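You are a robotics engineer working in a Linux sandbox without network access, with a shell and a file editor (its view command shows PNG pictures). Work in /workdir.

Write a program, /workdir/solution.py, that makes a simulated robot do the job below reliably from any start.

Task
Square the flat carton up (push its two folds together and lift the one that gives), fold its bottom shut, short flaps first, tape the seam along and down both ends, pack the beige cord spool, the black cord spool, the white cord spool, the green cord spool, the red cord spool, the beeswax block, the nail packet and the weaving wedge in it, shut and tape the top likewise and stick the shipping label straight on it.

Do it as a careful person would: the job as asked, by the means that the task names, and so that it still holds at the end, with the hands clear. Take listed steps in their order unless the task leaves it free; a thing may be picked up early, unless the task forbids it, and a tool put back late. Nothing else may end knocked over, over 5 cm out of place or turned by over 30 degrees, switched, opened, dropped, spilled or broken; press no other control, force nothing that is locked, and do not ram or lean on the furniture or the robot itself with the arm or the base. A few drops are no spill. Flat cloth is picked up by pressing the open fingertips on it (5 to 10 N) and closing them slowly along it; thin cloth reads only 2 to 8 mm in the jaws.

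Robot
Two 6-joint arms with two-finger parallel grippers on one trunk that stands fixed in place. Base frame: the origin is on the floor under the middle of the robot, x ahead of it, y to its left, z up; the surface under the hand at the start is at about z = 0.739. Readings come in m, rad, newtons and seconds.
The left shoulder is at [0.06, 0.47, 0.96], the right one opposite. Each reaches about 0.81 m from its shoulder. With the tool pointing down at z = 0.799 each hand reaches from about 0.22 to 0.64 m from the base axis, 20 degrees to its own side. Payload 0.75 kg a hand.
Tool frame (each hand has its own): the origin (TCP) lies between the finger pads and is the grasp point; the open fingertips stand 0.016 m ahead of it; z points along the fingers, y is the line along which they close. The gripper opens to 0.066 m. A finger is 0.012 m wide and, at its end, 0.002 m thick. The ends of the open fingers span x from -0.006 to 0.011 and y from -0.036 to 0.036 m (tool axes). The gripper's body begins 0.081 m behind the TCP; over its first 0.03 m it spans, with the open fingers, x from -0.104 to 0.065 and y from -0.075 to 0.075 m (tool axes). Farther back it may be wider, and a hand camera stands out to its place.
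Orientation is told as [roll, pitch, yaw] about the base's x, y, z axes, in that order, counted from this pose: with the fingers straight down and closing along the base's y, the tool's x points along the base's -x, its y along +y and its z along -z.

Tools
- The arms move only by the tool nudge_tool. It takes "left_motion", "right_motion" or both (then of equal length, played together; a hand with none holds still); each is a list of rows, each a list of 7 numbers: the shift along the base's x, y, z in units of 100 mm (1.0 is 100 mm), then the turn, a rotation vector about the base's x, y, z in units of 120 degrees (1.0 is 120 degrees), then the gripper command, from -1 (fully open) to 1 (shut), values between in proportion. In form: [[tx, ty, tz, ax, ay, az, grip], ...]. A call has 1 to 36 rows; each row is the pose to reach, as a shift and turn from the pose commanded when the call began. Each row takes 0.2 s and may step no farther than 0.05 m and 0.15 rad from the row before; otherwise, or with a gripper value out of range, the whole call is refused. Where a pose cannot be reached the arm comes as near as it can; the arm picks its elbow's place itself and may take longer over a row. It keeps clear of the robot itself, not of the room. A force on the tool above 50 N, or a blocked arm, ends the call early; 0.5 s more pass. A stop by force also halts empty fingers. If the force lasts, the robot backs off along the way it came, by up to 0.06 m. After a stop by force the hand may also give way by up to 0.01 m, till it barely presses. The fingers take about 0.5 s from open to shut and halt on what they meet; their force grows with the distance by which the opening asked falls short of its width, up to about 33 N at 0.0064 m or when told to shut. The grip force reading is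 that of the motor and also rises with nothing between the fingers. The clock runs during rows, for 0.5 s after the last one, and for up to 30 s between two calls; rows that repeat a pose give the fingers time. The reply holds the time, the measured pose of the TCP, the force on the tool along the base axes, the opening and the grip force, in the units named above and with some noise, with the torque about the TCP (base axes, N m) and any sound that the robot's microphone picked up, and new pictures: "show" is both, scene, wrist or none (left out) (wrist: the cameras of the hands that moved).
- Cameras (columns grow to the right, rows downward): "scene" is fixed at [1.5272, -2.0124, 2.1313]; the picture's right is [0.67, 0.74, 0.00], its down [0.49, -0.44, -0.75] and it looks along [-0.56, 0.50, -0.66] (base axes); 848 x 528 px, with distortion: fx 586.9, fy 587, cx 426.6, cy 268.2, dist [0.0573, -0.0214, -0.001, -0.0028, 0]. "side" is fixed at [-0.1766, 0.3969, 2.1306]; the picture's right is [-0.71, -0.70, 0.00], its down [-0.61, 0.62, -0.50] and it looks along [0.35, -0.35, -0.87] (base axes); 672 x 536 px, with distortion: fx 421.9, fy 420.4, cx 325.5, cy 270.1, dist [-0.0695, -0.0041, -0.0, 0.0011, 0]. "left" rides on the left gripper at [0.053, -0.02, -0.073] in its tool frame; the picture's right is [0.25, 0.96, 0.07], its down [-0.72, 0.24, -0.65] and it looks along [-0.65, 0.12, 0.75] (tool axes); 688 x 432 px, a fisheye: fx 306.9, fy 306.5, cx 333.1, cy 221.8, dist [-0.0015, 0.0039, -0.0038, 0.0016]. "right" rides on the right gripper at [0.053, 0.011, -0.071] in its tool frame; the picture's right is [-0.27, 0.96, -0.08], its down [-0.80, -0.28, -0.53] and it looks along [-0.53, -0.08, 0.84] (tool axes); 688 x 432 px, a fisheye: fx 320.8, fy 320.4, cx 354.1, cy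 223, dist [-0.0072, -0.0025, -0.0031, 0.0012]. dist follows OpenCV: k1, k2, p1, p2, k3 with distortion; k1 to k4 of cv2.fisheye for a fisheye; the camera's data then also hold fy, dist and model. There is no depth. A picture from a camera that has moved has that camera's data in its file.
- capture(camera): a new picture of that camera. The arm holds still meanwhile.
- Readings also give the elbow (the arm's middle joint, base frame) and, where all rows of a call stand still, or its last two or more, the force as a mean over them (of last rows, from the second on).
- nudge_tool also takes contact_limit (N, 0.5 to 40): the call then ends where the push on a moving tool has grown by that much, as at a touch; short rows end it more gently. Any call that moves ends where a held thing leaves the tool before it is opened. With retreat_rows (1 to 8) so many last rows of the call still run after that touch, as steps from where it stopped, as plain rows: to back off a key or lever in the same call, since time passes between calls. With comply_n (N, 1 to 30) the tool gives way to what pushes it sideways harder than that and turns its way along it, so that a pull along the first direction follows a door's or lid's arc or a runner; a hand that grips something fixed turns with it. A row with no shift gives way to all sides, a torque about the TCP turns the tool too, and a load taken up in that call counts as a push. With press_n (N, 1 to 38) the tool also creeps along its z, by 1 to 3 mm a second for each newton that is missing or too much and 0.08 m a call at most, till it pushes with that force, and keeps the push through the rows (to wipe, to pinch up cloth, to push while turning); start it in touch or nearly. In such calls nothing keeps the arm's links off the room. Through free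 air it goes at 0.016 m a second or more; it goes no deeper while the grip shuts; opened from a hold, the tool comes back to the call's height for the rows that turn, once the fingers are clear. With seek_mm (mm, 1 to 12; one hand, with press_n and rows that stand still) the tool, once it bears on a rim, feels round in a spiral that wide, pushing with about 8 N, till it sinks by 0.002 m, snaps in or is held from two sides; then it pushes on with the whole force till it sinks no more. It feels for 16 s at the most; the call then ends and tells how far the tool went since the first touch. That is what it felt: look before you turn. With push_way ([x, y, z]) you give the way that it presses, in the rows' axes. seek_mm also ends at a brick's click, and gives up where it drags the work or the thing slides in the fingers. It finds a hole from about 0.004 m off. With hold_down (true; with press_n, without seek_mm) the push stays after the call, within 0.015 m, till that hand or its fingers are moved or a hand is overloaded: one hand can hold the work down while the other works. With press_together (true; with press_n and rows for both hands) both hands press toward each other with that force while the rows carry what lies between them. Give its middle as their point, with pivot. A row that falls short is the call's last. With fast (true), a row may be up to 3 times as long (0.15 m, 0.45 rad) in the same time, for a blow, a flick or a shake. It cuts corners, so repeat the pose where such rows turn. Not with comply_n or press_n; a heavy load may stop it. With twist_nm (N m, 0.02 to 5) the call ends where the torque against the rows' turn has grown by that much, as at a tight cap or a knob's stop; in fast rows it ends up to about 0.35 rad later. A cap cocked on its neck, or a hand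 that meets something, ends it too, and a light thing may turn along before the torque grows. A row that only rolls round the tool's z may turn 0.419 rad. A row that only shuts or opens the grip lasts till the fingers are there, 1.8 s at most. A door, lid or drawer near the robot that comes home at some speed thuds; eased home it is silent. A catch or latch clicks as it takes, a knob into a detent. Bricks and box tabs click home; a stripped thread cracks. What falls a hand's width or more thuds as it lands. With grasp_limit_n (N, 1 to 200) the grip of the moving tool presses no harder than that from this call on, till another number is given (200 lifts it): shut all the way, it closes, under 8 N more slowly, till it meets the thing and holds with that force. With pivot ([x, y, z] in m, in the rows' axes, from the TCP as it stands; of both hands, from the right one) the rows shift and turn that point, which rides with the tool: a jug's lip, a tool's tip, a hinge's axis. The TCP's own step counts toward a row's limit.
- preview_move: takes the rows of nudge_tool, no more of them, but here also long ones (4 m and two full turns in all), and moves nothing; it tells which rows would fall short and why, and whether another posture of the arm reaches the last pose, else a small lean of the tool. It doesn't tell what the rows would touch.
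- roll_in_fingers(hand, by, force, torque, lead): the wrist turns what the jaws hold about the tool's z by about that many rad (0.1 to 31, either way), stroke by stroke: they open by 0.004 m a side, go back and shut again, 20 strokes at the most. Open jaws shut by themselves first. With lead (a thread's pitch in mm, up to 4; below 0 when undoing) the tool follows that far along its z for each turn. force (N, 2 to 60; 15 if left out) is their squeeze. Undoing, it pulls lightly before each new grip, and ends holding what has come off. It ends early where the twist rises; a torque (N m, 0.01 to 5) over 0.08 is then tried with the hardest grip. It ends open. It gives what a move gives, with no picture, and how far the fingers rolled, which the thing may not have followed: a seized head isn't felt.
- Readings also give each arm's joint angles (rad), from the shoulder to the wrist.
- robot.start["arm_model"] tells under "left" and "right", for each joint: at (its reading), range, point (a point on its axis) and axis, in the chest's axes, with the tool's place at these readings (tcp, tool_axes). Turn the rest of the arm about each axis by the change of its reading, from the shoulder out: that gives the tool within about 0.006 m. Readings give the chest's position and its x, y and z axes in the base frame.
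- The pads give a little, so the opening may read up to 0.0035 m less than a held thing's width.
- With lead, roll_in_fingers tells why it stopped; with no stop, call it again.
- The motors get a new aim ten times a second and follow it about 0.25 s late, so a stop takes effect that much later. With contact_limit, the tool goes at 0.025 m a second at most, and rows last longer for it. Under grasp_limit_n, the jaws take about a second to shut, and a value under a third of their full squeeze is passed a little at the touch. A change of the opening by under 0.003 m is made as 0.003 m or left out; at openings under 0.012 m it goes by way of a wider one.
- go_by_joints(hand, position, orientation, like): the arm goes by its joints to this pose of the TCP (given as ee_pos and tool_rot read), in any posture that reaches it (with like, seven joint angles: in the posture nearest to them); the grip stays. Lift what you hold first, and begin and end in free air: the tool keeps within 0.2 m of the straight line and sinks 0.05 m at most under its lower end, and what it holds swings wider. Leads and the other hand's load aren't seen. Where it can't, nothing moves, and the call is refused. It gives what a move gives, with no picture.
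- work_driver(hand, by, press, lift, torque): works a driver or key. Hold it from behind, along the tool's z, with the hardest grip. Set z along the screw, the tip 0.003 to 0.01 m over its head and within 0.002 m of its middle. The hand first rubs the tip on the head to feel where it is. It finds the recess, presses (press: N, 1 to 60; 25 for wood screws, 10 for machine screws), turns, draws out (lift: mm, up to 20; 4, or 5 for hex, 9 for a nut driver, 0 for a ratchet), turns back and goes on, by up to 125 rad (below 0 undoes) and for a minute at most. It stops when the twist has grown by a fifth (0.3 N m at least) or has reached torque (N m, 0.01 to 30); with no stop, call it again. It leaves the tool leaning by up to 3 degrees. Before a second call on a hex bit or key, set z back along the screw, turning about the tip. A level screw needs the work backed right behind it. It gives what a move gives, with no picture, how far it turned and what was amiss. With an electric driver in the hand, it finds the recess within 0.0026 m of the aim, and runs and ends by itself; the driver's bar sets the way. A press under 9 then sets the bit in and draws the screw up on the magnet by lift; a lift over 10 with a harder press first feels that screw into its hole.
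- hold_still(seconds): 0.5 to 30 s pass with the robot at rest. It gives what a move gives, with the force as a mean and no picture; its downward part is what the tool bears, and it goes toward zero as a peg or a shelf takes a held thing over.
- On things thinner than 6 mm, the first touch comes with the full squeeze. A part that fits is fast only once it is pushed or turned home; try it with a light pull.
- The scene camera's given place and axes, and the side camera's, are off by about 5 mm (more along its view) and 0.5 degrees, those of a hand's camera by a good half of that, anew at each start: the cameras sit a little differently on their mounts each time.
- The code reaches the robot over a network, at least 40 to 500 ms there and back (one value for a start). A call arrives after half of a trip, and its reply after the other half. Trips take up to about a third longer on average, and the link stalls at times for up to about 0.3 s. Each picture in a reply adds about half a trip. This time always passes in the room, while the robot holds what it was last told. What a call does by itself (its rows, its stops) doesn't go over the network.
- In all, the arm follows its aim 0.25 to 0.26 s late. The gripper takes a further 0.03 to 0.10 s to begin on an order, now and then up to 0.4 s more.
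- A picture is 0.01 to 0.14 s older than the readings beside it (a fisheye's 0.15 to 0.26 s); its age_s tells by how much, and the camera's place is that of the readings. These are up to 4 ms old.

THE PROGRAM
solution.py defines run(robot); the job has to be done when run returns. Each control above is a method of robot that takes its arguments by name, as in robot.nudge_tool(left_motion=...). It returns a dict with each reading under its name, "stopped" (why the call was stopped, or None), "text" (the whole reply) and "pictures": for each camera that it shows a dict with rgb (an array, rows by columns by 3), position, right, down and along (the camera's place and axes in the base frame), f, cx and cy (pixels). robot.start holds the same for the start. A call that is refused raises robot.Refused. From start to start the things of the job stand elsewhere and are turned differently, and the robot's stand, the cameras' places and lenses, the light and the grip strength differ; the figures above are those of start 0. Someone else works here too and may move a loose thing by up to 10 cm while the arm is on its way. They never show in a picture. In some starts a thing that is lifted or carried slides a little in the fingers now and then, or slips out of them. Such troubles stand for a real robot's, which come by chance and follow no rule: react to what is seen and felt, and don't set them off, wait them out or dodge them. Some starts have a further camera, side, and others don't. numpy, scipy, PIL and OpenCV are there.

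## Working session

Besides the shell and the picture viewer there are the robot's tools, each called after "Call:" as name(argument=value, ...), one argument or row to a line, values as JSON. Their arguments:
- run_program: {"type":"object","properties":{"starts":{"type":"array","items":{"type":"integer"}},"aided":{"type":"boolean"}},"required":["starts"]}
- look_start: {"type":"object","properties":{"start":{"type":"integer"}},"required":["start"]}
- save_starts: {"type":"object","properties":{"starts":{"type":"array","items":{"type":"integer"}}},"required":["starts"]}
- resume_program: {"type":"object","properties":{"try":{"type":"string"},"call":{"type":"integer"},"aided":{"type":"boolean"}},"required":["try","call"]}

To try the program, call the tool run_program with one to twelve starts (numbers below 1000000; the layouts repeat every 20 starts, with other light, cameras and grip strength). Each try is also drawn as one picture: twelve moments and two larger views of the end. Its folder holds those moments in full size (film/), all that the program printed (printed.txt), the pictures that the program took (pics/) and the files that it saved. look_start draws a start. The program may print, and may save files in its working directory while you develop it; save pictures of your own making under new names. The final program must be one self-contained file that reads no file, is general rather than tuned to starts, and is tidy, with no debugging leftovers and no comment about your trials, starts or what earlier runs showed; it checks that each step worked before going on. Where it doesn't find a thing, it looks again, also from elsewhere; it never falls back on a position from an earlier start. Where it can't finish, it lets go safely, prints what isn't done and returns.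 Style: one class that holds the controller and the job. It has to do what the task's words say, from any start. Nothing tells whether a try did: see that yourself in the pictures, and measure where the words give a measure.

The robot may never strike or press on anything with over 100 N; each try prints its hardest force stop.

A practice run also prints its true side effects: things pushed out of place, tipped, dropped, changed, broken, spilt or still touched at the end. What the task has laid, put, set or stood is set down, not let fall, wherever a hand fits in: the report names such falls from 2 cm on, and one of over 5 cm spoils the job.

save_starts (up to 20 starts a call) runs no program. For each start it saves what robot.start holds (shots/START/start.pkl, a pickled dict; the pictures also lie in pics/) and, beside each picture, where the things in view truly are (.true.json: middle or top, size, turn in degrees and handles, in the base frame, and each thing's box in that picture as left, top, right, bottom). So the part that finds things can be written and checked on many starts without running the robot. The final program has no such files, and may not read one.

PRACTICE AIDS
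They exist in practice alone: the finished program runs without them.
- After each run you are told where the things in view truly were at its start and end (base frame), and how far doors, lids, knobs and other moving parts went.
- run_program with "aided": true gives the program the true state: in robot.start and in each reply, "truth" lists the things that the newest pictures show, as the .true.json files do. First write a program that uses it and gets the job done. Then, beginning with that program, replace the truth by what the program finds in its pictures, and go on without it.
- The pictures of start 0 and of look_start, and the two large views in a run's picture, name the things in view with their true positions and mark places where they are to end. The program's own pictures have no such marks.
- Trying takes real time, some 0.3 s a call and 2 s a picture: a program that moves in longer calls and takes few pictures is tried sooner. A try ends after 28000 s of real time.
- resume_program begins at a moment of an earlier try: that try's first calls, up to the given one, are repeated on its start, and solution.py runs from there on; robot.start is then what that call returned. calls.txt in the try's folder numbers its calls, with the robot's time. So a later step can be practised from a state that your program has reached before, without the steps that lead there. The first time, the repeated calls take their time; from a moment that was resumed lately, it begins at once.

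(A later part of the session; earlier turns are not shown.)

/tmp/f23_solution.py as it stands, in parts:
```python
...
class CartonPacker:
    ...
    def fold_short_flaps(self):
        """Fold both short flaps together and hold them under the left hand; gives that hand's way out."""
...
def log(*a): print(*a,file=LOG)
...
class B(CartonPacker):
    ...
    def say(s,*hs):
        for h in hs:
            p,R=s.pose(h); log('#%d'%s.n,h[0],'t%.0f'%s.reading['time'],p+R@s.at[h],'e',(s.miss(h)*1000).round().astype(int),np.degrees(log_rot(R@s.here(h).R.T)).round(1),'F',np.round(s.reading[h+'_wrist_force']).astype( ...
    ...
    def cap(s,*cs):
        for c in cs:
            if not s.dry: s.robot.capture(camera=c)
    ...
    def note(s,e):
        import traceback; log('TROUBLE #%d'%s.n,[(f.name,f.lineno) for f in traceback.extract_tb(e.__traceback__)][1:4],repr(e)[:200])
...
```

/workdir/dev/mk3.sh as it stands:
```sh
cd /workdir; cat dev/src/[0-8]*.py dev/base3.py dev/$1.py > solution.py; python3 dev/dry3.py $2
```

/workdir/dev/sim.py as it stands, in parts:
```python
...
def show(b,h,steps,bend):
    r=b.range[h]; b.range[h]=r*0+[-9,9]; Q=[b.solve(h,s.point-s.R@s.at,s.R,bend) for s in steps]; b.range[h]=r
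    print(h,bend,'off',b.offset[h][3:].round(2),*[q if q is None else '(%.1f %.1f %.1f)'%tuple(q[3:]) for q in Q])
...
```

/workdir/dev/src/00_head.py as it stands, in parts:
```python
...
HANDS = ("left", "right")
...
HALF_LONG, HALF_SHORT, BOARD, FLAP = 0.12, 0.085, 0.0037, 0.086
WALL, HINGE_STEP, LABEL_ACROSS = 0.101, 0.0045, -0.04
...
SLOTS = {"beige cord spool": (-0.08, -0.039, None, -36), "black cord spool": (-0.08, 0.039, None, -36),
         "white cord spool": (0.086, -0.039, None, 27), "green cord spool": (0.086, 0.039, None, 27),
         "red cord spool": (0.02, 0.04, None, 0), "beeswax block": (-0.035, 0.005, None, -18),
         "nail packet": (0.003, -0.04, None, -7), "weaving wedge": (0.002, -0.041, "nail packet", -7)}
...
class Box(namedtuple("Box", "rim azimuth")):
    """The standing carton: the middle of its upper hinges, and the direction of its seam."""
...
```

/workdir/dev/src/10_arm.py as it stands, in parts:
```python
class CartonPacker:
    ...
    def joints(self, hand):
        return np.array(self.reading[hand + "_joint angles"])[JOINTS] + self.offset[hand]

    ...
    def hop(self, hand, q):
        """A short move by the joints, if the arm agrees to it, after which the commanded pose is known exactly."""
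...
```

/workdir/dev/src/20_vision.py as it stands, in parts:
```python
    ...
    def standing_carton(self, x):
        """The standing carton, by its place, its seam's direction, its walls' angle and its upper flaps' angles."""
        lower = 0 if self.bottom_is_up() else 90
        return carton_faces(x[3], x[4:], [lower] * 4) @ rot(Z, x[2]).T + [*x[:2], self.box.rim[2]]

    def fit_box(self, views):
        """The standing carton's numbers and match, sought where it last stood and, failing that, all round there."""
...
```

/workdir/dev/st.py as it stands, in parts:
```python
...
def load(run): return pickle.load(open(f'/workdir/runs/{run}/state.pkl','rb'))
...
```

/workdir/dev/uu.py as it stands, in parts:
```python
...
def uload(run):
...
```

Call:
run_program(
  starts=[132,133,134,135,136,137,138,139,140,141],
)

```text
start 132: the simulator could not run this start; take another

start 133: the program ran to its end; ended at 1832 s after 745 calls; force stops 0; side effects: none; picture: runs/107_start133/film.png
truly, at the start (base frame, m): flat carton middle [0.462, 0.072, 0.74], turned -95.0 degrees; beige cord spool middle [0.573, 0.362, 0.761], turned -103.0 degrees; flat carton inside top [0.418, 0.076, 0.827], turned -95.0 degrees; black cord spool middle [0.409, 0.285, 0.761], turned -73.0 degrees; white cord spool middle [0.363, 0.377, 0.761], turned -13.0 degrees; green cord spool middle [0.464, 0.339, 0.761], turned 88.0 degrees; red cord spool middle [0.449, 0.409, 0.761], turned 118.0 degrees; beeswax block middle [0.534, 0.294, 0.75], turned -69.0 degrees; nail packet middle [0.632, 0.379, 0.752], turned -77.0 degrees; weaving wedge middle [0.647, 0.247, 0.749], turned -97.0 degrees; shipping label middle [0.578, -0.324, 0.813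], turned -95.0 degrees; flat carton back bottom flap middle [0.354, -0.089, 0.75], turned to 0.0 degrees (shut 90.0, open 0.0); flat carton back wall middle [0.447, -0.097, 0.75], turned to 178.0 degrees (shut 90.0, open 0.0); flat carton front bottom flap middle [0.369, 0.081, 0.74], turned to 0.0 degrees (shut 90.0, open 0.0); flat carton left bottom flap middle [0.376, 0.115, 0.747], turned to 0.0 degrees (shut 90.0, open 0.0); flat carton back top flap middle [0.541, -0.105, 0.75], turned to 0.0 degrees (shut 90.0, open 0.0)
truly, at the end (base frame, m): beige cord spool middle [0.376, -0.125, 0.768], turned -179.0 degrees; flat carton inside top [0.399, -0.022, 0.746], turned -68.0 degrees; black cord spool middle [0.481, -0.083, 0.768], turned -2.0 degrees; white cord spool middle [0.32, 0.044, 0.768], turned -80.0 degrees; green cord spool middle [0.408, 0.075, 0.768], turned 54.0 degrees; red cord spool middle [0.451, 0.009, 0.764], turned 64.0 degrees; beeswax block middle [0.422, -0.055, 0.757], turned -71.0 degrees; nail packet middle [0.364, -0.035, 0.758], turned -71.0 degrees; weaving wedge middle [0.363, -0.038, 0.782], turned -68.0 degrees; shipping label middle [0.363, -0.042, 0.843], turned 22.0 degrees; flat carton back top flap middle [0.358, -0.039, 0.841], turned to 90.2 degrees (shut 90.0, open 0.0); flat carton left top flap middle [0.369, 0.051, 0.837], turned to 89.9 degrees (shut 90.0, open 0.0); flat carton right top flap middle [0.428, -0.095, 0.837], turned to 89.9 degrees (shut 90.0, open 0.0); flat carton left wall middle [0.353, 0.091, 0.791], turned to 90.0 degrees (shut 90.0, open 0.0); flat carton back wall middle [0.318, -0.055, 0.791], turned to 90.0 degrees (shut 90.0, open 0.0); flat carton front top flap middle [0.439, -0.006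, 0.841], turned to 90.1 degrees (shut 90.0, open 0.0)
truly, parts that move: flat carton back bottom flap turns from 90 (shut) to 0 (open) degrees: 0 at the start, 0 to 90.3 on the way, 90 at the end; flat carton back wall turns from 90 (shut) to 0 (open) degrees: 178 at the start, 45 to 178 on the way, 90 at the end; flat carton front bottom flap turns from 90 (shut) to 0 (open) degrees: 0 at the start, 0 to 90.3 on the way, 90 at the end; flat carton left bottom flap turns from 90 (shut) to 0 (open) degrees: 0 at the start, 0 to 100.9 on the way, 89.7 at the end; flat carton back top flap turns from 90 (shut) to 0 (open) degrees: 0 at the start, 0 to 90.3 on the way, 90.2 at the end; flat carton left wall turns from 90 (shut) to 0 (open) degrees: 2 at the start, 2 to 135 on the way, 90 at the end; flat carton right bottom flap turns from 90 (shut) to 0 (open) degrees: -0 at the start, -0 to 97.4 on the way, 89.7 at the end; flat carton front top flap turns from 90 (shut) to 0 (open) degrees: 0 at the start, 0 to 90.3 on the way, 90.1 at the end

start 134: the program ran to its end; ended at 1939 s after 764 calls; force stops 0; side effects: none; picture: runs/107_start134/film.png
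truly, at the start (base frame, m): flat carton middle [0.453, 0.077, 0.745], turned -94.0 degrees; beige cord spool middle [0.351, 0.37, 0.764], turned -114.0 degrees; flat carton inside top [0.409, 0.08, 0.832], turned -94.0 degrees; black cord spool middle [0.378, 0.299, 0.764], turned -72.0 degrees; white cord spool middle [0.461, 0.423, 0.764], turned -6.0 degrees; green cord spool middle [0.444, 0.299, 0.764], turned 34.0 degrees; red cord spool middle [0.55, 0.391, 0.764], turned 100.0 degrees; beeswax block middle [0.559, 0.303, 0.756], turned -97.0 degrees; nail packet middle [0.623, 0.412, 0.758], turned -53.0 degrees; weaving wedge middle [0.609, 0.286, 0.754], turned -97.0 degrees; shipping label middle [0.575, -0.318, 0.819], turned -94.0 degrees; flat carton back bottom flap middle [0.347, -0.086, 0.755], turned to 0.0 degrees (shut 90.0, open 0.0); flat carton front bottom flap middle [0.36, 0.084, 0.745], turned to 0.0 degrees (shut 90.0, open 0.0); flat carton left bottom flap middle [0.366, 0.118, 0.752], turned to 0.0 degrees (shut 90.0, open 0.0); flat carton right bottom flap middle [0.349, -0.121, 0.748], turned to -0.0 degrees (shut 90.0, open 0.0); flat carton back wall middle [0.441, -0.093, 0.755], turned to 178.0 degrees (shut 90.0, open 0.0)
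truly, at the end (base frame, m): beige cord spool middle [0.378, -0.108, 0.771], turned -148.0 degrees; flat carton inside top [0.395, -0.017, 0.751], turned -68.0 degrees; black cord spool middle [0.474, -0.067, 0.771], turned -132.0 degrees; white cord spool middle [0.332, 0.049, 0.771], turned -70.0 degrees; green cord spool middle [0.413, 0.075, 0.771], turned -15.0 degrees; red cord spool middle [0.44, 0.017, 0.77], turned 0.0 degrees; beeswax block middle [0.418, -0.053, 0.763], turned -66.0 degrees; nail packet middle [0.355, -0.028, 0.763], turned -70.0 degrees; weaving wedge middle [0.36, -0.038, 0.788], turned -70.0 degrees; shipping label middle [0.363, -0.039, 0.848], turned 24.0 degrees; flat carton left top flap middle [0.366, 0.056, 0.843], turned to 89.9 degrees (shut 90.0, open 0.0); flat carton back top flap middle [0.355, -0.034, 0.846], turned to 90.2 degrees (shut 90.0, open 0.0); flat carton right top flap middle [0.425, -0.09, 0.843], turned to 89.9 degrees (shut 90.0, open 0.0); flat carton left wall middle [0.35, 0.096, 0.796], turned to 89.7 degrees (shut 90.0, open 0.0); flat carton back wall middle [0.315, -0.05, 0.796], turned to 90.3 degrees (shut 90.0, open 0.0); flat carton front top flap middle [0.436, -0.001, 0.846], turned to 90.1 degrees (shut 90.0, open 0.0)
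truly, parts that move: flat carton back bottom flap turns from 90 (shut) to 0 (open) degrees: 0 at the start, 0 to 90.3 on the way, 90.1 at the end; flat carton front bottom flap turns from 90 (shut) to 0 (open) degrees: 0 at the start, 0 to 90.3 on the way, 90 at the end; flat carton left bottom flap turns from 90 (shut) to 0 (open) degrees: 0 at the start, 0 to 98.6 on the way, 89.7 at the end; flat carton right bottom flap turns from 90 (shut) to 0 (open) degrees: -0 at the start, -0 to 99.8 on the way, 89.7 at the end; flat carton back wall turns from 90 (shut) to 0 (open) degrees: 178 at the start, 45 to 178 on the way, 90.3 at the end; flat carton left wall turns from 90 (shut) to 0 (open) degrees: 2 at the start, 2 to 135 on the way, 89.7 at the end; flat carton back top flap turns from 90 (shut) to 0 (open) degrees: 0 at the start, 0 to 90.3 on the way, 90.2 at the end; flat carton front top flap turns from 90 (shut) to 0 (open) degrees: 0 at the start, -0.5 to 90.3 on the way, 90.1 at the end
Trouble: the nail packet is not where it was

start 135: the simulator could not run this start; take another

start 136: the program ran to its end; ended at 1901 s after 762 calls; force stops 0; side effects: none; picture: runs/107_start136/film.png
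truly, at the start (base frame, m): flat carton middle [0.428, 0.13, 0.743], turned -89.0 degrees; beige cord spool middle [0.403, 0.361, 0.763], turned -68.0 degrees; flat carton inside top [0.384, 0.129, 0.83], turned -89.0 degrees; black cord spool middle [0.381, 0.452, 0.763], turned -74.0 degrees; white cord spool middle [0.486, 0.451, 0.763], turned 26.0 degrees; green cord spool middle [0.312, 0.339, 0.763], turned 65.0 degrees; red cord spool middle [0.303, 0.406, 0.763], turned 117.0 degrees; beeswax block middle [0.482, 0.353, 0.753], turned -62.0 degrees; nail packet middle [0.548, 0.437, 0.756], turned -113.0 degrees; weaving wedge middle [0.6, 0.286, 0.751], turned -59.0 degrees; shipping label middle [0.583, -0.253, 0.816], turned -89.0 degrees; flat carton front bottom flap middle [0.334, 0.129, 0.743], turned to 0.0 degrees (shut 90.0, open 0.0); flat carton back bottom flap middle [0.337, -0.041, 0.753], turned to 0.0 degrees (shut 90.0, open 0.0); flat carton left bottom flap middle [0.338, 0.164, 0.75], turned to 0.0 degrees (shut 90.0, open 0.0); flat carton right bottom flap middle [0.341, -0.076, 0.746], turned to -0.0 degrees (shut 90.0, open 0.0); flat carton back wall middle [0.43, -0.04, 0.753], turned to 178.0 degrees (shut 90.0, open 0.0)
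truly, at the end (base frame, m): beige cord spool middle [0.374, -0.108, 0.77], turned -149.0 degrees; flat carton inside top [0.384, -0.015, 0.749], turned -69.0 degrees; black cord spool middle [0.455, -0.081, 0.77], turned 167.0 degrees; white cord spool middle [0.312, 0.045, 0.77], turned -23.0 degrees; green cord spool middle [0.389, 0.08, 0.77], turned 25.0 degrees; red cord spool middle [0.425, 0.015, 0.768], turned 70.0 degrees; beeswax block middle [0.405, -0.053, 0.76], turned -74.0 degrees; nail packet middle [0.345, -0.028, 0.761], turned 112.0 degrees; weaving wedge middle [0.349, -0.04, 0.784], turned -69.0 degrees; shipping label middle [0.348, -0.039, 0.847], turned 21.0 degrees; flat carton left top flap middle [0.359, 0.057, 0.841], turned to 89.9 degrees (shut 90.0, open 0.0); flat carton back top flap middle [0.346, -0.036, 0.844], turned to 90.2 degrees (shut 90.0, open 0.0); flat carton right top flap middle [0.412, -0.091, 0.841], turned to 89.9 degrees (shut 90.0, open 0.0); flat carton left wall middle [0.342, 0.096, 0.794], turned to 87.9 degrees (shut 90.0, open 0.0); flat carton back wall middle [0.305, -0.051, 0.794], turned to 92.1 degrees (shut 90.0, open 0.0); flat carton front top flap middle [0.425, 0.001, 0.844], turned to 90.1 degrees (shut 90.0, open 0.0)
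truly, parts that move: flat carton front bottom flap turns from 90 (shut) to 0 (open) degrees: 0 at the start, 0 to 90.3 on the way, 90 at the end; flat carton back bottom flap turns from 90 (shut) to 0 (open) degrees: 0 at the start, -1.4 to 90.3 on the way, 90.1 at the end; flat carton left bottom flap turns from 90 (shut) to 0 (open) degrees: 0 at the start, 0 to 103 on the way, 89.7 at the end; flat carton right bottom flap turns from 90 (shut) to 0 (open) degrees: -0 at the start, -0 to 95 on the way, 89.7 at the end; flat carton back wall turns from 90 (shut) to 0 (open) degrees: 178 at the start, 45.5 to 178 on the way, 92.1 at the end; flat carton left wall turns from 90 (shut) to 0 (open) degrees: 2 at the start, 2 to 134.5 on the way, 87.9 at the end; flat carton back top flap turns from 90 (shut) to 0 (open) degrees: 0 at the start, 0 to 90.3 on the way, 90.2 at the end; flat carton front top flap turns from 90 (shut) to 0 (open) degrees: 0 at the start, 0 to 90.3 on the way, 90.1 at the end
Trouble: the black cord spool is not where it was

start 137: the program ran to its end; ended at 1750 s after 711 calls; force stops 0; side effects: none; picture: runs/107_start137/film.png
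truly, at the start (base frame, m): flat carton middle [0.448, 0.102, 0.732], turned -88.0 degrees; beige cord spool middle [0.343, 0.376, 0.753], turned -72.0 degrees; flat carton inside top [0.404, 0.101, 0.819], turned -88.0 degrees; black cord spool middle [0.349, 0.31, 0.753], turned -29.0 degrees; white cord spool middle [0.423, 0.391, 0.753], turned -26.0 degrees; green cord spool middle [0.437, 0.324, 0.753], turned 62.0 degrees; red cord spool middle [0.499, 0.412, 0.753], turned 132.0 degrees; beeswax block middle [0.507, 0.332, 0.742], turned -86.0 degrees; nail packet middle [0.62, 0.389, 0.744], turned -92.0 degrees; weaving wedge middle [0.61, 0.283, 0.74], turned -77.0 degrees; shipping label middle [0.61, -0.278, 0.805], turned -88.0 degrees; flat carton back bottom flap middle [0.36, -0.071, 0.742], turned to 0.0 degrees (shut 90.0, open 0.0); flat carton front bottom flap middle [0.354, 0.099, 0.732], turned to 0.0 degrees (shut 90.0, open 0.0); flat carton left bottom flap middle [0.357, 0.134, 0.739], turned to 0.0 degrees (shut 90.0, open 0.0); flat carton back wall middle [0.453, -0.068, 0.742], turned to 178.0 degrees (shut 90.0, open 0.0); flat carton left wall middle [0.447, 0.137, 0.739], turned to 2.0 degrees (shut 90.0, open 0.0)
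truly, at the end (base frame, m): flat carton middle [0.474, 0.015, 0.783], turned -70.0 degrees; beige cord spool middle [0.377, -0.109, 0.76], turned -76.0 degrees; black cord spool middle [0.464, -0.076, 0.76], turned -107.0 degrees; white cord spool middle [0.305, 0.049, 0.76], turned -11.0 degrees; beeswax block middle [0.409, -0.051, 0.749], turned -77.0 degrees; nail packet middle [0.353, -0.03, 0.75], turned -70.0 degrees; weaving wedge middle [0.355, -0.038, 0.773], turned -72.0 degrees; shipping label middle [0.354, -0.034, 0.835], turned 20.0 degrees; flat carton left top flap middle [0.367, 0.058, 0.829], turned to 89.9 degrees (shut 90.0, open 0.0); flat carton back top flap middle [0.353, -0.032, 0.833], turned to 90.2 degrees (shut 90.0, open 0.0); flat carton right top flap middle [0.419, -0.09, 0.829], turned to 89.9 degrees (shut 90.0, open 0.0); flat carton left wall middle [0.352, 0.099, 0.783], turned to 88.9 degrees (shut 90.0, open 0.0); flat carton front top flap middle [0.434, 0.0, 0.833], turned to 90.1 degrees (shut 90.0, open 0.0); flat carton back wall middle [0.312, -0.047, 0.783], turned to 91.1 degrees (shut 90.0, open 0.0); flat carton right wall middle [0.435, -0.13, 0.783], turned to 88.9 degrees (shut 90.0, open 0.0)
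truly, parts that move: flat carton back bottom flap turns from 90 (shut) to 0 (open) degrees: 0 at the start, 0 to 90.3 on the way, 90 at the end; flat carton front bottom flap turns from 90 (shut) to 0 (open) degrees: 0 at the start, 0 to 90.3 on the way, 90 at the end; flat carton left bottom flap turns from 90 (shut) to 0 (open) degrees: 0 at the start, 0 to 98.2 on the way, 89.7 at the end; flat carton back wall turns from 90 (shut) to 0 (open) degrees: 178 at the start, 45 to 178 on the way, 91.1 at the end; flat carton left wall turns from 90 (shut) to 0 (open) degrees: 2 at the start, 2 to 135 on the way, 88.9 at the end; flat carton right bottom flap turns from 90 (shut) to 0 (open) degrees: -0 at the start, -0 to 95.5 on the way, 89.7 at the end; flat carton back top flap turns from 90 (shut) to 0 (open) degrees: 0 at the start, 0 to 90.3 on the way, 90.2 at the end; flat carton front top flap turns from 90 (shut) to 0 (open) degrees: 0 at the start, 0 to 90.3 on the way, 90.1 at the end

start 138: the simulator could not run this start; take another

start 139: the program ran to its end; ended at 1743 s after 717 calls; force stops 0; side effects: none; picture: runs/107_start139/film.png
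truly, at the start (base frame, m): flat carton middle [0.426, 0.099, 0.743], turned -92.0 degrees; beige cord spool middle [0.325, 0.405, 0.761], turned -103.0 degrees; flat carton inside top [0.381, 0.101, 0.83], turned -92.0 degrees; black cord spool middle [0.327, 0.335, 0.761], turned -42.0 degrees; white cord spool middle [0.502, 0.392, 0.761], turned 16.0 degrees; green cord spool middle [0.397, 0.327, 0.761], turned 51.0 degrees; red cord spool middle [0.427, 0.414, 0.761], turned 113.0 degrees; beeswax block middle [0.476, 0.323, 0.753], turned -72.0 degrees; nail packet middle [0.595, 0.42, 0.756], turned -71.0 degrees; weaving wedge middle [0.624, 0.248, 0.751], turned -93.0 degrees; shipping label middle [0.56, -0.292, 0.817], turned -92.0 degrees; flat carton back bottom flap middle [0.325, -0.067, 0.753], turned to 0.0 degrees (shut 90.0, open 0.0); flat carton back wall middle [0.419, -0.071, 0.753], turned to 178.0 degrees (shut 90.0, open 0.0); flat carton front bottom flap middle [0.332, 0.103, 0.743], turned to 0.0 degrees (shut 90.0, open 0.0); flat carton left bottom flap middle [0.337, 0.138, 0.75], turned to 0.0 degrees (shut 90.0, open 0.0); flat carton left wall middle [0.427, 0.134, 0.75], turned to 2.0 degrees (shut 90.0, open 0.0)
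truly, at the end (base frame, m): flat carton middle [0.48, 0.003, 0.794], turned -72.0 degrees; beige cord spool middle [0.382, -0.113, 0.768], turned -127.0 degrees; flat carton inside top [0.397, -0.024, 0.749], turned -72.0 degrees; black cord spool middle [0.466, -0.082, 0.768], turned -114.0 degrees; white cord spool middle [0.328, 0.049, 0.768], turned -67.0 degrees; green cord spool middle [0.411, 0.077, 0.768], turned -5.0 degrees; red cord spool middle [0.447, 0.012, 0.767], turned 61.0 degrees; beeswax block middle [0.415, -0.052, 0.759], turned -72.0 degrees; nail packet middle [0.361, -0.028, 0.762], turned -76.0 degrees; weaving wedge middle [0.361, -0.036, 0.786], turned -73.0 degrees; shipping label middle [0.36, -0.043, 0.846], turned 19.0 degrees; flat carton left top flap middle [0.373, 0.05, 0.841], turned to 89.9 degrees (shut 90.0, open 0.0); flat carton back top flap middle [0.356, -0.038, 0.844], turned to 90.2 degrees (shut 90.0, open 0.0); flat carton right top flap middle [0.422, -0.099, 0.841], turned to 89.9 degrees (shut 90.0, open 0.0); flat carton left wall middle [0.359, 0.091, 0.794], turned to 89.8 degrees (shut 90.0, open 0.0); flat carton back wall middle [0.315, -0.052, 0.794], turned to 90.2 degrees (shut 90.0, open 0.0)
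truly, parts that move: flat carton back bottom flap turns from 90 (shut) to 0 (open) degrees: 0 at the start, 0 to 90.3 on the way, 90 at the end; flat carton back wall turns from 90 (shut) to 0 (open) degrees: 178 at the start, 45 to 178 on the way, 90.2 at the end; flat carton front bottom flap turns from 90 (shut) to 0 (open) degrees: 0 at the start, 0 to 90.3 on the way, 90 at the end; flat carton left bottom flap turns from 90 (shut) to 0 (open) degrees: 0 at the start, 0 to 99.2 on the way, 89.7 at the end; flat carton left wall turns from 90 (shut) to 0 (open) degrees: 2 at the start, 2 to 135 on the way, 89.8 at the end; flat carton right bottom flap turns from 90 (shut) to 0 (open) degrees: -0 at the start, -0 to 96.4 on the way, 89.7 at the end; flat carton back top flap turns from 90 (shut) to 0 (open) degrees: 0 at the start, -0.4 to 90.3 on the way, 90.2 at the end; flat carton front top flap turns from 90 (shut) to 0 (open) degrees: 0 at the start, 0 to 90.3 on the way, 90.1 at the end

start 140: the program ran to its end; ended at 1727 s after 718 calls; force stops 0; side effects: none; picture: runs/107_start140/film.png
truly, at the start (base frame, m): flat carton middle [0.435, 0.1, 0.741], turned -93.0 degrees; beige cord spool middle [0.423, 0.411, 0.761], turned -72.0 degrees; flat carton inside top [0.39, 0.102, 0.828], turned -93.0 degrees; black cord spool middle [0.318, 0.325, 0.761], turned -52.0 degrees; white cord spool middle [0.34, 0.416, 0.761], turned 34.0 degrees; green cord spool middle [0.618, 0.433, 0.761], turned 58.0 degrees; red cord spool middle [0.554, 0.403, 0.761], turned 98.0 degrees; beeswax block middle [0.501, 0.32, 0.751], turned -81.0 degrees; nail packet middle [0.411, 0.338, 0.755], turned -13.0 degrees; weaving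 wedge middle [0.619, 0.325, 0.749], turned -83.0 degrees; shipping label middle [0.565, -0.292, 0.814], turned -93.0 degrees; flat carton back bottom flap middle [0.332, -0.065, 0.751], turned to 0.0 degrees (shut 90.0, open 0.0); flat carton front bottom flap middle [0.341, 0.105, 0.741], turned to 0.0 degrees (shut 90.0, open 0.0); flat carton left bottom flap middle [0.347, 0.14, 0.748], turned to 0.0 degrees (shut 90.0, open 0.0); flat carton back wall middle [0.426, -0.07, 0.751], turned to 178.0 degrees (shut 90.0, open 0.0); flat carton left wall middle [0.436, 0.135, 0.748], turned to 2.0 degrees (shut 90.0, open 0.0)
truly, at the end (base frame, m): beige cord spool middle [0.385, -0.097, 0.769], turned -52.0 degrees; flat carton inside top [0.395, -0.01, 0.747], turned -69.0 degrees; black cord spool middle [0.478, -0.062, 0.769], turned -108.0 degrees; white cord spool middle [0.318, 0.052, 0.769], turned -14.0 degrees; green cord spool middle [0.415, 0.086, 0.769], turned -93.0 degrees; red cord spool middle [0.441, 0.022, 0.767], turned 35.0 degrees; beeswax block middle [0.413, -0.041, 0.758], turned 108.0 degrees; nail packet middle [0.348, -0.029, 0.76], turned -70.0 degrees; weaving wedge middle [0.36, -0.027, 0.786], turned -65.0 degrees; shipping label middle [0.363, -0.032, 0.844], turned 20.0 degrees; flat carton back top flap middle [0.357, -0.032, 0.842], turned to 90.2 degrees (shut 90.0, open 0.0); flat carton left top flap middle [0.369, 0.061, 0.838], turned to 89.9 degrees (shut 90.0, open 0.0); flat carton right top flap middle [0.423, -0.087, 0.838], turned to 89.9 degrees (shut 90.0, open 0.0); flat carton left wall middle [0.352, 0.1, 0.791], turned to 87.8 degrees (shut 90.0, open 0.0); flat carton back wall middle [0.316, -0.047, 0.791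], turned to 92.2 degrees (shut 90.0, open 0.0); flat carton front top flap middle [0.436, 0.006, 0.842], turned to 90.1 degrees (shut 90.0, open 0.0)
truly, parts that move: flat carton back bottom flap turns from 90 (shut) to 0 (open) degrees: 0 at the start, -1.4 to 90.3 on the way, 90 at the end; flat carton front bottom flap turns from 90 (shut) to 0 (open) degrees: 0 at the start, -1.4 to 90.3 on the way, 90 at the end; flat carton left bottom flap turns from 90 (shut) to 0 (open) degrees: 0 at the start, 0 to 98.2 on the way, 89.7 at the end; flat carton back wall turns from 90 (shut) to 0 (open) degrees: 178 at the start, 45 to 178 on the way, 92.2 at the end; flat carton left wall turns from 90 (shut) to 0 (open) degrees: 2 at the start, 2 to 135 on the way, 87.8 at the end; flat carton right bottom flap turns from 90 (shut) to 0 (open) degrees: -0 at the start, -0 to 97.7 on the way, 89.7 at the end; flat carton back top flap turns from 90 (shut) to 0 (open) degrees: 0 at the start, 0 to 90.3 on the way, 90.2 at the end; flat carton front top flap turns from 90 (shut) to 0 (open) degrees: 0 at the start, -2.3 to 90.3 on the way, 90.1 at the end

start 141: the program ran to its end; ended at 1458 s after 619 calls; force stops 4, the hardest at 56 N; side effects: none; picture: runs/107_start141/film.png
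truly, at the start (base frame, m): flat carton middle [0.407, 0.149, 0.74], turned -83.0 degrees; beige cord spool middle [0.403, 0.549, 0.758], turned -68.0 degrees; flat carton inside top [0.363, 0.143, 0.826], turned -83.0 degrees; black cord spool middle [0.303, 0.372, 0.758], turned -58.0 degrees; white cord spool middle [0.389, 0.441, 0.758], turned -18.0 degrees; green cord spool middle [0.403, 0.374, 0.758], turned 76.0 degrees; red cord spool middle [0.668, 0.443, 0.758], turned 150.0 degrees; beeswax block middle [0.477, 0.328, 0.75], turned -76.0 degrees; nail packet middle [0.533, 0.479, 0.754], turned -126.0 degrees; weaving wedge middle [0.568, 0.336, 0.748], turned -125.0 degrees; shipping label middle [0.706, -0.262, 0.813], turned -66.0 degrees; flat carton back bottom flap middle [0.335, -0.031, 0.749], turned to 0.0 degrees (shut 90.0, open 0.0); flat carton front bottom flap middle [0.314, 0.137, 0.74], turned to 0.0 degrees (shut 90.0, open 0.0); flat carton back wall middle [0.428, -0.02, 0.749], turned to 178.0 degrees (shut 90.0, open 0.0); flat carton left bottom flap middle [0.314, 0.173, 0.747], turned to 0.0 degrees (shut 90.0, open 0.0); flat carton left wall middle [0.403, 0.184, 0.747], turned to 2.0 degrees (shut 90.0, open 0.0)
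truly, at the end (base frame, m): flat carton middle [0.457, 0.03, 0.79], turned -62.0 degrees; beige cord spool middle [0.373, -0.11, 0.765], turned -118.0 degrees; flat carton inside top [0.38, -0.01, 0.746], turned -62.0 degrees; black cord spool middle [0.458, -0.07, 0.765], turned -57.0 degrees; white cord spool middle [0.297, 0.042, 0.765], turned -134.0 degrees; green cord spool middle [0.382, 0.083, 0.765], turned 14.0 degrees; red cord spool middle [0.42, 0.027, 0.764], turned 81.0 degrees; beeswax block middle [0.401, -0.041, 0.757], turned -64.0 degrees; nail packet middle [0.335, -0.028, 0.759], turned 115.0 degrees; weaving wedge middle [0.339, -0.025, 0.785], turned 118.0 degrees; shipping label middle [0.706, -0.262, 0.813], turned -66.0 degrees; red tape gun middle [0.461, -0.365, 0.767], turned 9.0 degrees; flat carton right top flap middle [0.438, -0.12, 0.88], turned to 1.5 degrees (shut 90.0, open 0.0); flat carton left top flap middle [0.325, 0.094, 0.88], turned to 1.5 degrees (shut 90.0, open 0.0); flat carton right wall middle [0.439, -0.121, 0.79], turned to 87.7 degrees (shut 90.0, open 0.0)
truly, parts that move: flat carton back bottom flap turns from 90 (shut) to 0 (open) degrees: 0 at the start, -1.1 to 90.3 on the way, 90.1 at the end; flat carton front bottom flap turns from 90 (shut) to 0 (open) degrees: 0 at the start, 0 to 90.3 on the way, 90.1 at the end; flat carton back wall turns from 90 (shut) to 0 (open) degrees: 178 at the start, 45 to 178 on the way, 92.3 at the end; flat carton left bottom flap turns from 90 (shut) to 0 (open) degrees: 0 at the start, 0 to 98 on the way, 89.7 at the end; flat carton left wall turns from 90 (shut) to 0 (open) degrees: 2 at the start, 2 to 135 on the way, 87.7 at the end; flat carton right bottom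 flap turns from 90 (shut) to 0 (open) degrees: -0 at the start, -0 to 96.1 on the way, 89.7 at the end; flat carton back top flap turns from 90 (shut) to 0 (open) degrees: 0 at the start, 0 to 2.8 on the way, 2.7 at the end; flat carton front top flap turns from 90 (shut) to 0 (open) degrees: 0 at the start, 0 to 0.8 on the way, 0.8 at the end
Trouble: stopped in row 10 (left hand): the force on the tool passed its limit at 56 N (the readings are from after the stop); the commanded pose is now the measured one
Trouble: stopped in row 10 (left hand): the force on the tool passed its limit at 52 N (the readings are from after the stop); the commanded pose is now the measured one
Trouble: stopped in row 10 (left hand): the force on the tool passed its limit at 55 N (the readings are from after the stop); the commanded pose is now the measured one
Trouble: stopped in row 10 (left hand): the force on the tool passed its limit at 55 N (the readings are from after the stop); the commanded pose is now the measured one
Not done: fold the top, tape the top, stick the label on
```

```bash
cd /workdir; ls runs | grep ^107; ls runs/107_start132 2>/dev/null; cat dev/src/40_flaps.py; tail -32 runs/107_start141/calls.txt | tr '\n' ';'; df -h /workdir /tmp | tail -2; free -g | head -2
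```

```text
107_start132
107_start133
107_start134
107_start135
107_start136
107_start137
107_start138
107_start139
107_start140
107_start141
pics
printed.txt
solution.py
    # ------------------------------------------------------------------ folding the flaps

    def fold(self):
        self.bring(*FOLDING_PLACE)
        self.fold_long_flaps(self.fold_short_flaps() if self.flaps.max() < 30 else None)
        self.find_box()
        if self.flaps.min() < 38:
            raise Trouble("the flaps do not stay folded")

    def fold_short_flaps(self):
        """Fold both short flaps together and hold them under the left hand; gives that hand's way out."""
        def plug(point):
            return Step(point, rot(s, 8) @ rot(n, -20) @ tool_axes(-Z, -s), fingertip(-1), OPEN)

        def backstop(point):
            return Step(point, rot(n, 33) @ tool_axes(-Z, s), fingertip(1), OPEN)

        def sweep(hand_at, side, angles, radii, force):
            return [hand_at(box.on_flap(side, angle, np.interp(angle, angles, radii)))
                    ._replace(push=-np.interp(angle, [0, 20, 70, 100], [0, force, force, 0]) * rot(np.cross(side, Z), angle) @ side)
                    for angle in range(0, 101, 10)]

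        box, s, n = self.box, self.box.s, self.box.n
        left = [plug(box.on_flap(s, 0, 0.15, 0.044)), plug(box.on_flap(s, 0, 0.058, 0.024)),
                *sweep(plug, s, [50, 100], [0.058, 0.07], 2), plug(box.point(0.016, 0.005, -0.032))]
        right = [backstop(box.on_flap(-s, 0, 0.125, 0.045)), backstop(box.on_flap(-s, 0, 0.06, 0.024)),
                 *sweep(backstop, -s, [30, 90], [0.06, 0.052], 3)]
        leave = [plug(box.point(*place))._replace(gap=0.05) for place in ((0.018, 0.008, -0.005), (0.028, 0.012, 0.055), (0.07, 0.03, 0.125))]
        away = [backstop(box.point(-0.1, 0, 0.025)), backstop(box.point(-0.14, 0, 0.13))]
        self.ready("left", left + leave)
        self.ready("right", right + away)
        self.move(left=left[1], right=right[1], speed=0.1)
        self.move(left=left[2:7], right=right[2:7], speed=0.04); self.dbg()
        self.move(left=left[7:], right=right[7:], speed=0.04); self.dbg()
        self.move(right=away, speed=0.1)
        self.find_box(["right"])
        if norm(self.box.rim - box.rim) > 0.025:
            self.move(left=leave, speed=0.06)
            raise Trouble("the carton slid away from under the hands")
        return leave

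    def fold_long_flaps(self, leave):
        """Press the long flaps down by their edges, one after the other, for long enough to crease them."""
        def near(angle, force=0.0, up=0.0, back=0.0):
            R = pointing(box.azimuth - 55, np.interp(angle, [0, 45, 90], [8, 20, 32]))
            return Step(box.on_flap(-box.n, angle, FLAP) - 0.075 * box.s + up * Z, R, np.array([0.0125, 0, back - 0.007]), 0, -force * Z)

        def far(angle, force=0.0, up=0.0):
            R = pointing(box.azimuth - 120, np.interp(angle, [0, 45, 90], [28, 24, 32]))
            return Step(box.on_flap(box.n, angle, FLAP) + 0.035 * box.s + up * Z, R, np.array([0.0135, 0, -0.01]), 0,
                        -force * (Z + 0.3 * (angle < 45) * box.n))

        def begin(edge, start, end):
            return [edge(start, up=0.04), edge(start, up=0.008)] + [edge(angle, 4) for angle in np.linspace(start, end, 6)]

        box, starts = self.box, np.where(self.flaps > 12, np.minimum(self.flaps, 50), 0)
        first = begin(near, starts[0], 42)
        rest = [near(angle, 4) for angle in (50, 60, 70, 80, 86)] + [near(86, 8)]
        release = [near(angle) for angle in (80, 65, 55)] + [near(55, 0, 0.01, 0.04), near(55, 0, 0.06, 0.08)]
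        self.ready("right", first + rest + release)
        self.move(right=first[1:], speed=0.025); self.dbg()
        if leave:
            self.move(left=leave, speed=0.06); self.dbg()
        if self.miss("right")[2] > 0.011:
            raise Trouble("the long flap does not fold over the short ones")
        self.move(right=rest, speed=0.04); self.dbg()
        self.robot.hold_still(seconds=5)

        first = begin(far, starts[1], 50)
        rest = [far(angle, 5) for angle in (60, 70, 80, 86)]
        back = [far(angle) for angle in (80, 70, 60, 52)] + [far(48, up=0.06)]
        self.ready("left", first + rest + back)
        self.move(left=first[1:], speed=0.04); self.dbg()
        self.move(right=release, speed=0.04); self.dbg()
        self.move(left=rest, speed=0.04); self.dbg()
        self.robot.hold_still(seconds=10); self.dbg()
        self.move(left=back, speed=0.04); self.dbg()

588 1393.8 s nudge_tool;589 1396.2 s nudge_tool;590 1398.9 s nudge_tool;591 1399.7 s go_by_joints;592 1403.1 s nudge_tool;593 1404.3 s hold_still;594 1404.5 s capture;595 1407.8 s nudge_tool;596 1409.0 s hold_still;597 1409.1 s capture;598 1412.6 s nudge_tool;599 1413.8 s hold_still;600 1414.0 s capture;601 1417.1 s nudge_tool;602 1418.3 s hold_still;603 1418.4 s capture;604 1427.1 s nudge_tool;605 1429.3 s nudge_tool;606 1434.4 s nudge_tool;607 1436.0 s nudge_tool;608 1438.6 s nudge_tool;609 1439.4 s nudge_tool;610 1440.2 s go_by_joints;611 1441.1 s go_by_joints;612 1442.3 s nudge_tool;613 1444.7 s nudge_tool;614 1450.2 s nudge_tool;615 1451.0 s go_by_joints;616 1452.2 s nudge_tool;617 1454.7 s nudge_tool;618 1457.5 s nudge_tool;619 1458.3 s go_by_joints;/dev/vda        252G   21G   61G  26% /
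/dev/vda        252G   21G   61G  26% /
               total        used        free      shared  buff/cache   available
Mem:               3           0           3           0           0           3
```

Call:
save_starts(
  starts=[141],
)

```text
shots/141: start.pkl, pics/000_scene.true.json, pics/000_right.true.json, pics/000_left.true.json, pics/000_side.true.json
```

```bash
cd /workdir && for s in 132 135 138; do ls runs/107_start$s/pics | wc -l; cat runs/107_start$s/printed.txt; ls -lt --time-style=full-iso runs/107_start$s/pics | sed -n '2p;$p' | awk '{print $7,$9}'; done; sed -n '/def bring/,/def turn_over/p' dev/src/50_turn.py; cat > /tmp/a.py <<'E'
import sys; sys.path.insert(0,'/workdir/dev')
from uu import *
b,V,N=uload('107_start141'); print(b.flat,b.match,b.offset)
b.box=Box(np.array([.38,-.02,b.table+WALL+BOARD]),118)
for k in (16,12,8,4):
    f,m=b.fit_box(V[len(V)-k:len(V)-k+4]); print(f,m)
show(b,V,range(len(V)-4,len(V)),b.standing_carton(f),2,.8)
E
python3 /tmp/a.py
```

```text
264
Trouble: the green cord spool is not where it was
00:00:00.000000000 000_left.json
00:00:00.000000000 801_right.png
282
Trouble: the tape gun slid in the fingers
Trouble: stopped in row 8 (left hand): the held thing left the tool; the commanded pose is now the measured one
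00:00:00.000000000 000_left.json
00:00:00.000000000 860_right.png
242
00:00:00.000000000 000_left.json
00:00:00.000000000 758_right.png
    def bring(self, place, azimuth):
        """Find the carton, and slide it to a place unless it stands there."""
        for _ in range(4):
            if self.seen_at != self.reading["time"]:
                self.find_box()
            if norm(self.box.rim[:2] - place) < 0.013 and abs(self.box.azimuth - azimuth) < 5:
                return
            self.shove_box(self.box, place, azimuth)
        raise Trouble("the carton does not slide to its place")

    def shove_box(self, box, place, azimuth):
        """Cage two opposite corners between the open fingers and slide the carton to a place."""
        def corner(hand, box, out=0.0, up=0.0):
            sign, toward = SIDE[hand], box.azimuth - 55
            point = box.point(sign * (HALF_LONG - 0.0233), sign * (HALF_SHORT - 0.0153), up - 0.028)
            return Step(point + sign * out * heading(toward), pointing(toward + 90 + 90 * sign, 41 + 80 * up), gap=OPEN)

        goal = np.array([*place, box.rim[2]])
        boxes = [Box(box.rim + k * (goal - box.rim), box.azimuth + k * (azimuth - box.azimuth)) for k in np.linspace(0, 1, 7)]
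        ways = {h: [corner(h, box, 0.065, 0.13), corner(h, box, 0.06)] + [corner(h, b) for b in boxes]
                + [corner(h, boxes[-1], 0.05), corner(h, boxes[-1], 0.05, 0.13)] for h in HANDS}
        for hand in HANDS:
            self.ready(hand, ways[hand])
        for part, speed in ((slice(1, 2), 0.15), (slice(2, -1), 0.05), (slice(-1, None), 0.15)):
            self.move(**{h: ways[h][part] for h in HANDS}, speed=speed)
        self.box = boxes[-1]

    def clamp(self, centre, azimuth, roll, force, out=0.0, right_pitch=36, right_roll=0):
        """Both end walls pressed: the left hand's two fingertips turn the carton about the right hand's shut tip."""
        s = heading(azimuth)
        reach = (HALF_LONG + BOARD + out) * s
        clear_of_stand = 0.5 * (azimuth - 90) * (roll / 90) ** 2
        return (Step(centre + reach, pointing(azimuth + 180 - clear_of_stand, 8, roll), gap=0.05, push=-force * s),
                Step(centre - reach, pointing(18 + 0.8 * azimuth, right_pitch, right_roll), gap=0, push=force * s))

    def squeeze(self, pairs):
        self.both(pairs, speed=0.025, hold=2); log('clamp', self.span())
        if self.span() < 2 * HALF_LONG - 0.004:
            raise Trouble("the carton is not between the hands")

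    def turn_over(self):
[0.408 0.145 0.736 6.65 ] 0.8976 {'left': array([ 0.009,  0.016, -0.01 ,  0.018, -0.026, -0.002]), 'right': array([-0.012, -0.002,  0.011,  0.015,  0.001, -0.024])}
[  0.381  -0.016 117.721  91.626   0.039   3.509   0.928   2.434] 0.8619631901840491
[  0.381  -0.015 117.685  91.714   2.663   3.025   2.453   2.86 ] 0.8689024390243902
[  0.381  -0.016 117.844  92.059   2.69    3.168   2.42    2.629] 0.8844984802431611
[  0.381  -0.016 117.453  91.979   2.973   3.54    2.282   2.806] 0.85
```

View /tmp/m.png

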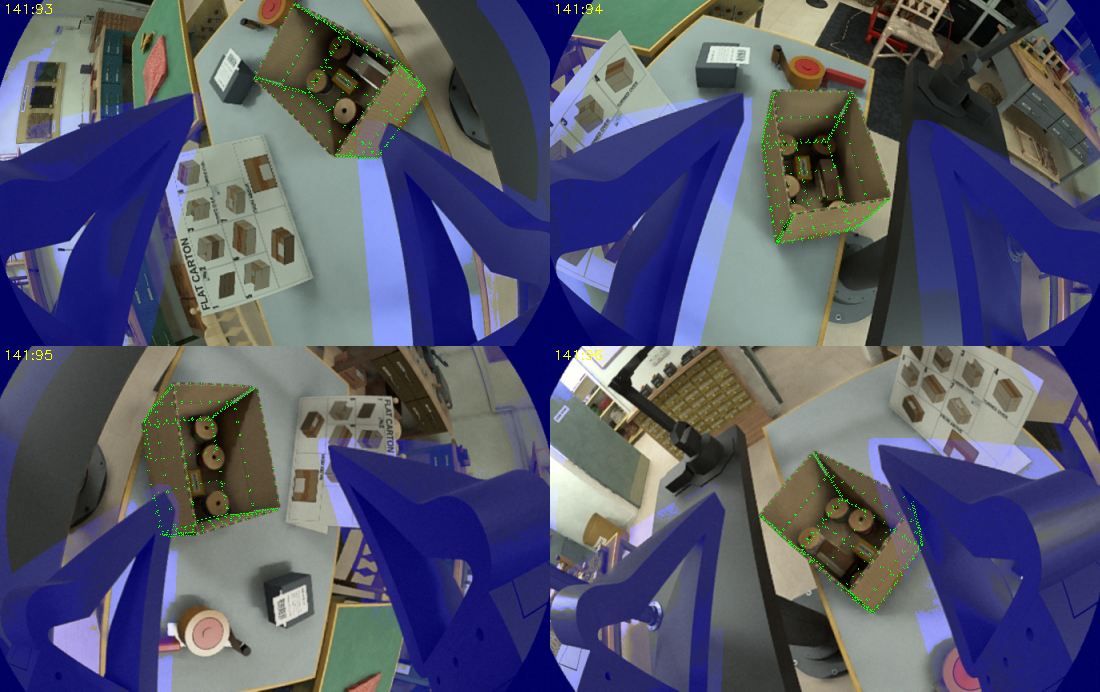

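```bash
cd /workdir && cat >> /tmp/a.py <<'E'
pickle.dump(dict(offset=b.offset,mount=b.mount,table=b.table,tools=b.tools,box=Box(np.r_[f[:2],b.box.rim[2]],f[2]),packed=list(SLOTS)),open('/workdir/dev/s141.pkl','wb'))
E
sed -i 's/for k in (16,12,8,4)/for k in (4,)/' /tmp/a.py; python3 /tmp/a.py >/dev/null; sed -n '/def turn_over/,$p' dev/src/50_turn.py; cat > dev/h4.py <<'E'
def exp(b):
    if b.dry: return
    b.robot.hold_still(seconds=.5); b.__dict__.update(pickle.load(open('/workdir/dev/s141.pkl','rb')))
    for h in HANDS: b.aim[h]=b.joints(h); b.hop(h,b.aim[h])
    play=b.play
    def p(ways,**k):
        try: play(ways,**k)
        finally: log('rows',max(map(len,ways.values())),[b.joints(h) for h in ways]); b.say(*ways)
    b.play=p
    try: b.fold_short_flaps()
    except Trouble as e: b.note(e)
    b.cap('left','right','scene')
E
sh dev/mk3.sh h4 0; python3 - <<'E'
import glob
for s in (132,135,138,137):
    print(s,[f.split('/')[-1][:-4] for f in sorted(glob.glob(f'/workdir/runs/107_start{s}/pics/*.png'))][-16:])
E
```

```text
    def turn_over(self):
        if not self.bottom_is_up():
            return
        self.bring(*TURNING_PLACE)
        box, (place, azimuth) = self.box, TURNING_PLACE
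        low, high = box.point(up=-0.085), box.point(up=-0.005)
        goal = np.array([*place, self.table + 0.087])
        before = [self.clamp(high + 0.1 * Z, box.azimuth, 90, 0, 0.04), self.clamp(low, box.azimuth, 90, 0, 0.025)]
        press = [self.clamp(low, box.azimuth, 90, force) for force in (0, 7)]
        turn = [self.clamp(high, box.azimuth, roll, 7) for roll in (80, 40, 0, -40, -80)]
        turn += [self.clamp(goal + up * Z, azimuth, -90, 7) for up in (0.03, 0)]
        after = [self.clamp(goal + up * Z, azimuth, -90, 0, out) for up, out in ((0, 0), (0.01, 0.02), (0.2, 0.04))]
        self.ready_both(before + press + turn + after)
        self.both(before[1:], speed=0.12)
        self.squeeze(press)
        self.both(turn, spin=0.4)
        self.box, self.flaps = Box(np.array([*place, self.table + WALL + BOARD]), azimuth), np.zeros(2)
        self.both(after, speed=0.08)
        self.bring(*PACKING_PLACE)

dry END 0

132 ['710_left', '747_right', '749_left', '757_left', '760_left', '765_right', '768_right', '777_left', '780_left', '783_right', '786_right', '789_left', '792_right', '795_right', '798_right', '801_right']
135 ['766_left', '769_right', '772_right', '778_right', '781_right', '784_right', '789_right', '798_right', '800_left', '802_left', '839_right', '841_left', '849_left', '852_left', '857_right', '860_right']
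138 ['666_left', '704_right', '706_left', '714_left', '717_left', '721_right', '724_right', '734_left', '737_left', '740_right', '743_right', '746_left', '749_right', '752_right', '755_right', '758_right']
137 ['695_left', '703_left', '706_left', '710_right', '713_right', '723_left', '726_left', '729_right', '732_right', '735_left', '738_right', '741_right', '744_right', '747_right', '770_left', '773_right']
```

Call:
resume_program(
  try="107_start141",
  call=603,
  aided=true,
)

```text
start 141: the program crashed; ended at 1441 s after 11 calls; force stops 4, the hardest at 56 N; side effects: mo carton left top is still touched; mo carton right top is still touched; picture: runs/109_start141/film.png
truly, at the start (base frame, m): flat carton middle [0.407, 0.149, 0.74], turned -83.0 degrees; beige cord spool middle [0.403, 0.549, 0.758], turned -68.0 degrees; flat carton inside top [0.363, 0.143, 0.826], turned -83.0 degrees; black cord spool middle [0.303, 0.372, 0.758], turned -58.0 degrees; white cord spool middle [0.389, 0.441, 0.758], turned -18.0 degrees; green cord spool middle [0.403, 0.374, 0.758], turned 76.0 degrees; red cord spool middle [0.668, 0.443, 0.758], turned 150.0 degrees; beeswax block middle [0.477, 0.328, 0.75], turned -76.0 degrees; nail packet middle [0.533, 0.479, 0.754], turned -126.0 degrees; weaving wedge middle [0.568, 0.336, 0.748], turned -125.0 degrees; shipping label middle [0.706, -0.262, 0.813], turned -66.0 degrees; flat carton back bottom flap middle [0.335, -0.031, 0.749], turned to 0.0 degrees (shut 90.0, open 0.0); flat carton front bottom flap middle [0.314, 0.137, 0.74], turned to 0.0 degrees (shut 90.0, open 0.0); flat carton back wall middle [0.428, -0.02, 0.749], turned to 178.0 degrees (shut 90.0, open 0.0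); flat carton left bottom flap middle [0.314, 0.173, 0.747], turned to 0.0 degrees (shut 90.0, open 0.0); flat carton left wall middle [0.403, 0.184, 0.747], turned to 2.0 degrees (shut 90.0, open 0.0)
truly, at the end (base frame, m): flat carton middle [0.457, 0.03, 0.79], turned -62.0 degrees; beige cord spool middle [0.373, -0.11, 0.765], turned -118.0 degrees; flat carton inside top [0.38, -0.01, 0.746], turned -62.0 degrees; black cord spool middle [0.458, -0.07, 0.765], turned -57.0 degrees; white cord spool middle [0.297, 0.042, 0.765], turned -134.0 degrees; green cord spool middle [0.382, 0.083, 0.765], turned 14.0 degrees; red cord spool middle [0.42, 0.027, 0.764], turned 81.0 degrees; beeswax block middle [0.401, -0.041, 0.757], turned -64.0 degrees; nail packet middle [0.335, -0.028, 0.759], turned 115.0 degrees; weaving wedge middle [0.339, -0.025, 0.785], turned 118.0 degrees; shipping label middle [0.706, -0.262, 0.813], turned -66.0 degrees; flat carton right top flap middle [0.438, -0.119, 0.88], turned to 2.1 degrees (shut 90.0, open 0.0); flat carton left top flap middle [0.326, 0.093, 0.88], turned to 2.2 degrees (shut 90.0, open 0.0); flat carton right wall middle [0.439, -0.121, 0.79], turned to 87.7 degrees (shut 90.0, open 0.0); flat carton front top flap middle [0.457, 0.03, 0.884], turned to 0.8 degrees (shut 90.0, open 0.0); flat carton left wall middle [0.325, 0.095, 0.79], turned to 87.7 degrees (shut 90.0, open 0.0)
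truly, parts that move: flat carton back bottom flap turns from 90 (shut) to 0 (open) degrees: 0 at the start, -1.1 to 90.3 on the way, 90 at the end; flat carton front bottom flap turns from 90 (shut) to 0 (open) degrees: 0 at the start, 0 to 90.3 on the way, 90 at the end; flat carton back wall turns from 90 (shut) to 0 (open) degrees: 178 at the start, 45 to 178 on the way, 92.3 at the end; flat carton left bottom flap turns from 90 (shut) to 0 (open) degrees: 0 at the start, 0 to 98 on the way, 89.7 at the end; flat carton left wall turns from 90 (shut) to 0 (open) degrees: 2 at the start, 2 to 135 on the way, 87.7 at the end; flat carton back top flap turns from 90 (shut) to 0 (open) degrees: 0 at the start, 0 to 2.8 on the way, 2.7 at the end; flat carton front top flap turns from 90 (shut) to 0 (open) degrees: 0 at the start, 0 to 1.2 on the way, 0.8 at the end; flat carton left top flap turns from 90 (shut) to 0 (open) degrees: 0 at the start, -1.1 to 2.2 on the way, 2.2 at the end
Traceback (most recent call last):
  File "solution.py", line 1602, in run
    pickle.dump(STATE,open('state.pkl','wb')); pickle.dump((PICS,[]),open('log.pkl','wb'))
    ~~~~~~~~~~~^^^^^^^^^^^^^^^^^^^^^^^^^^^^^^
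AttributeError: Can't get local object 'exp.<locals>.p'
```

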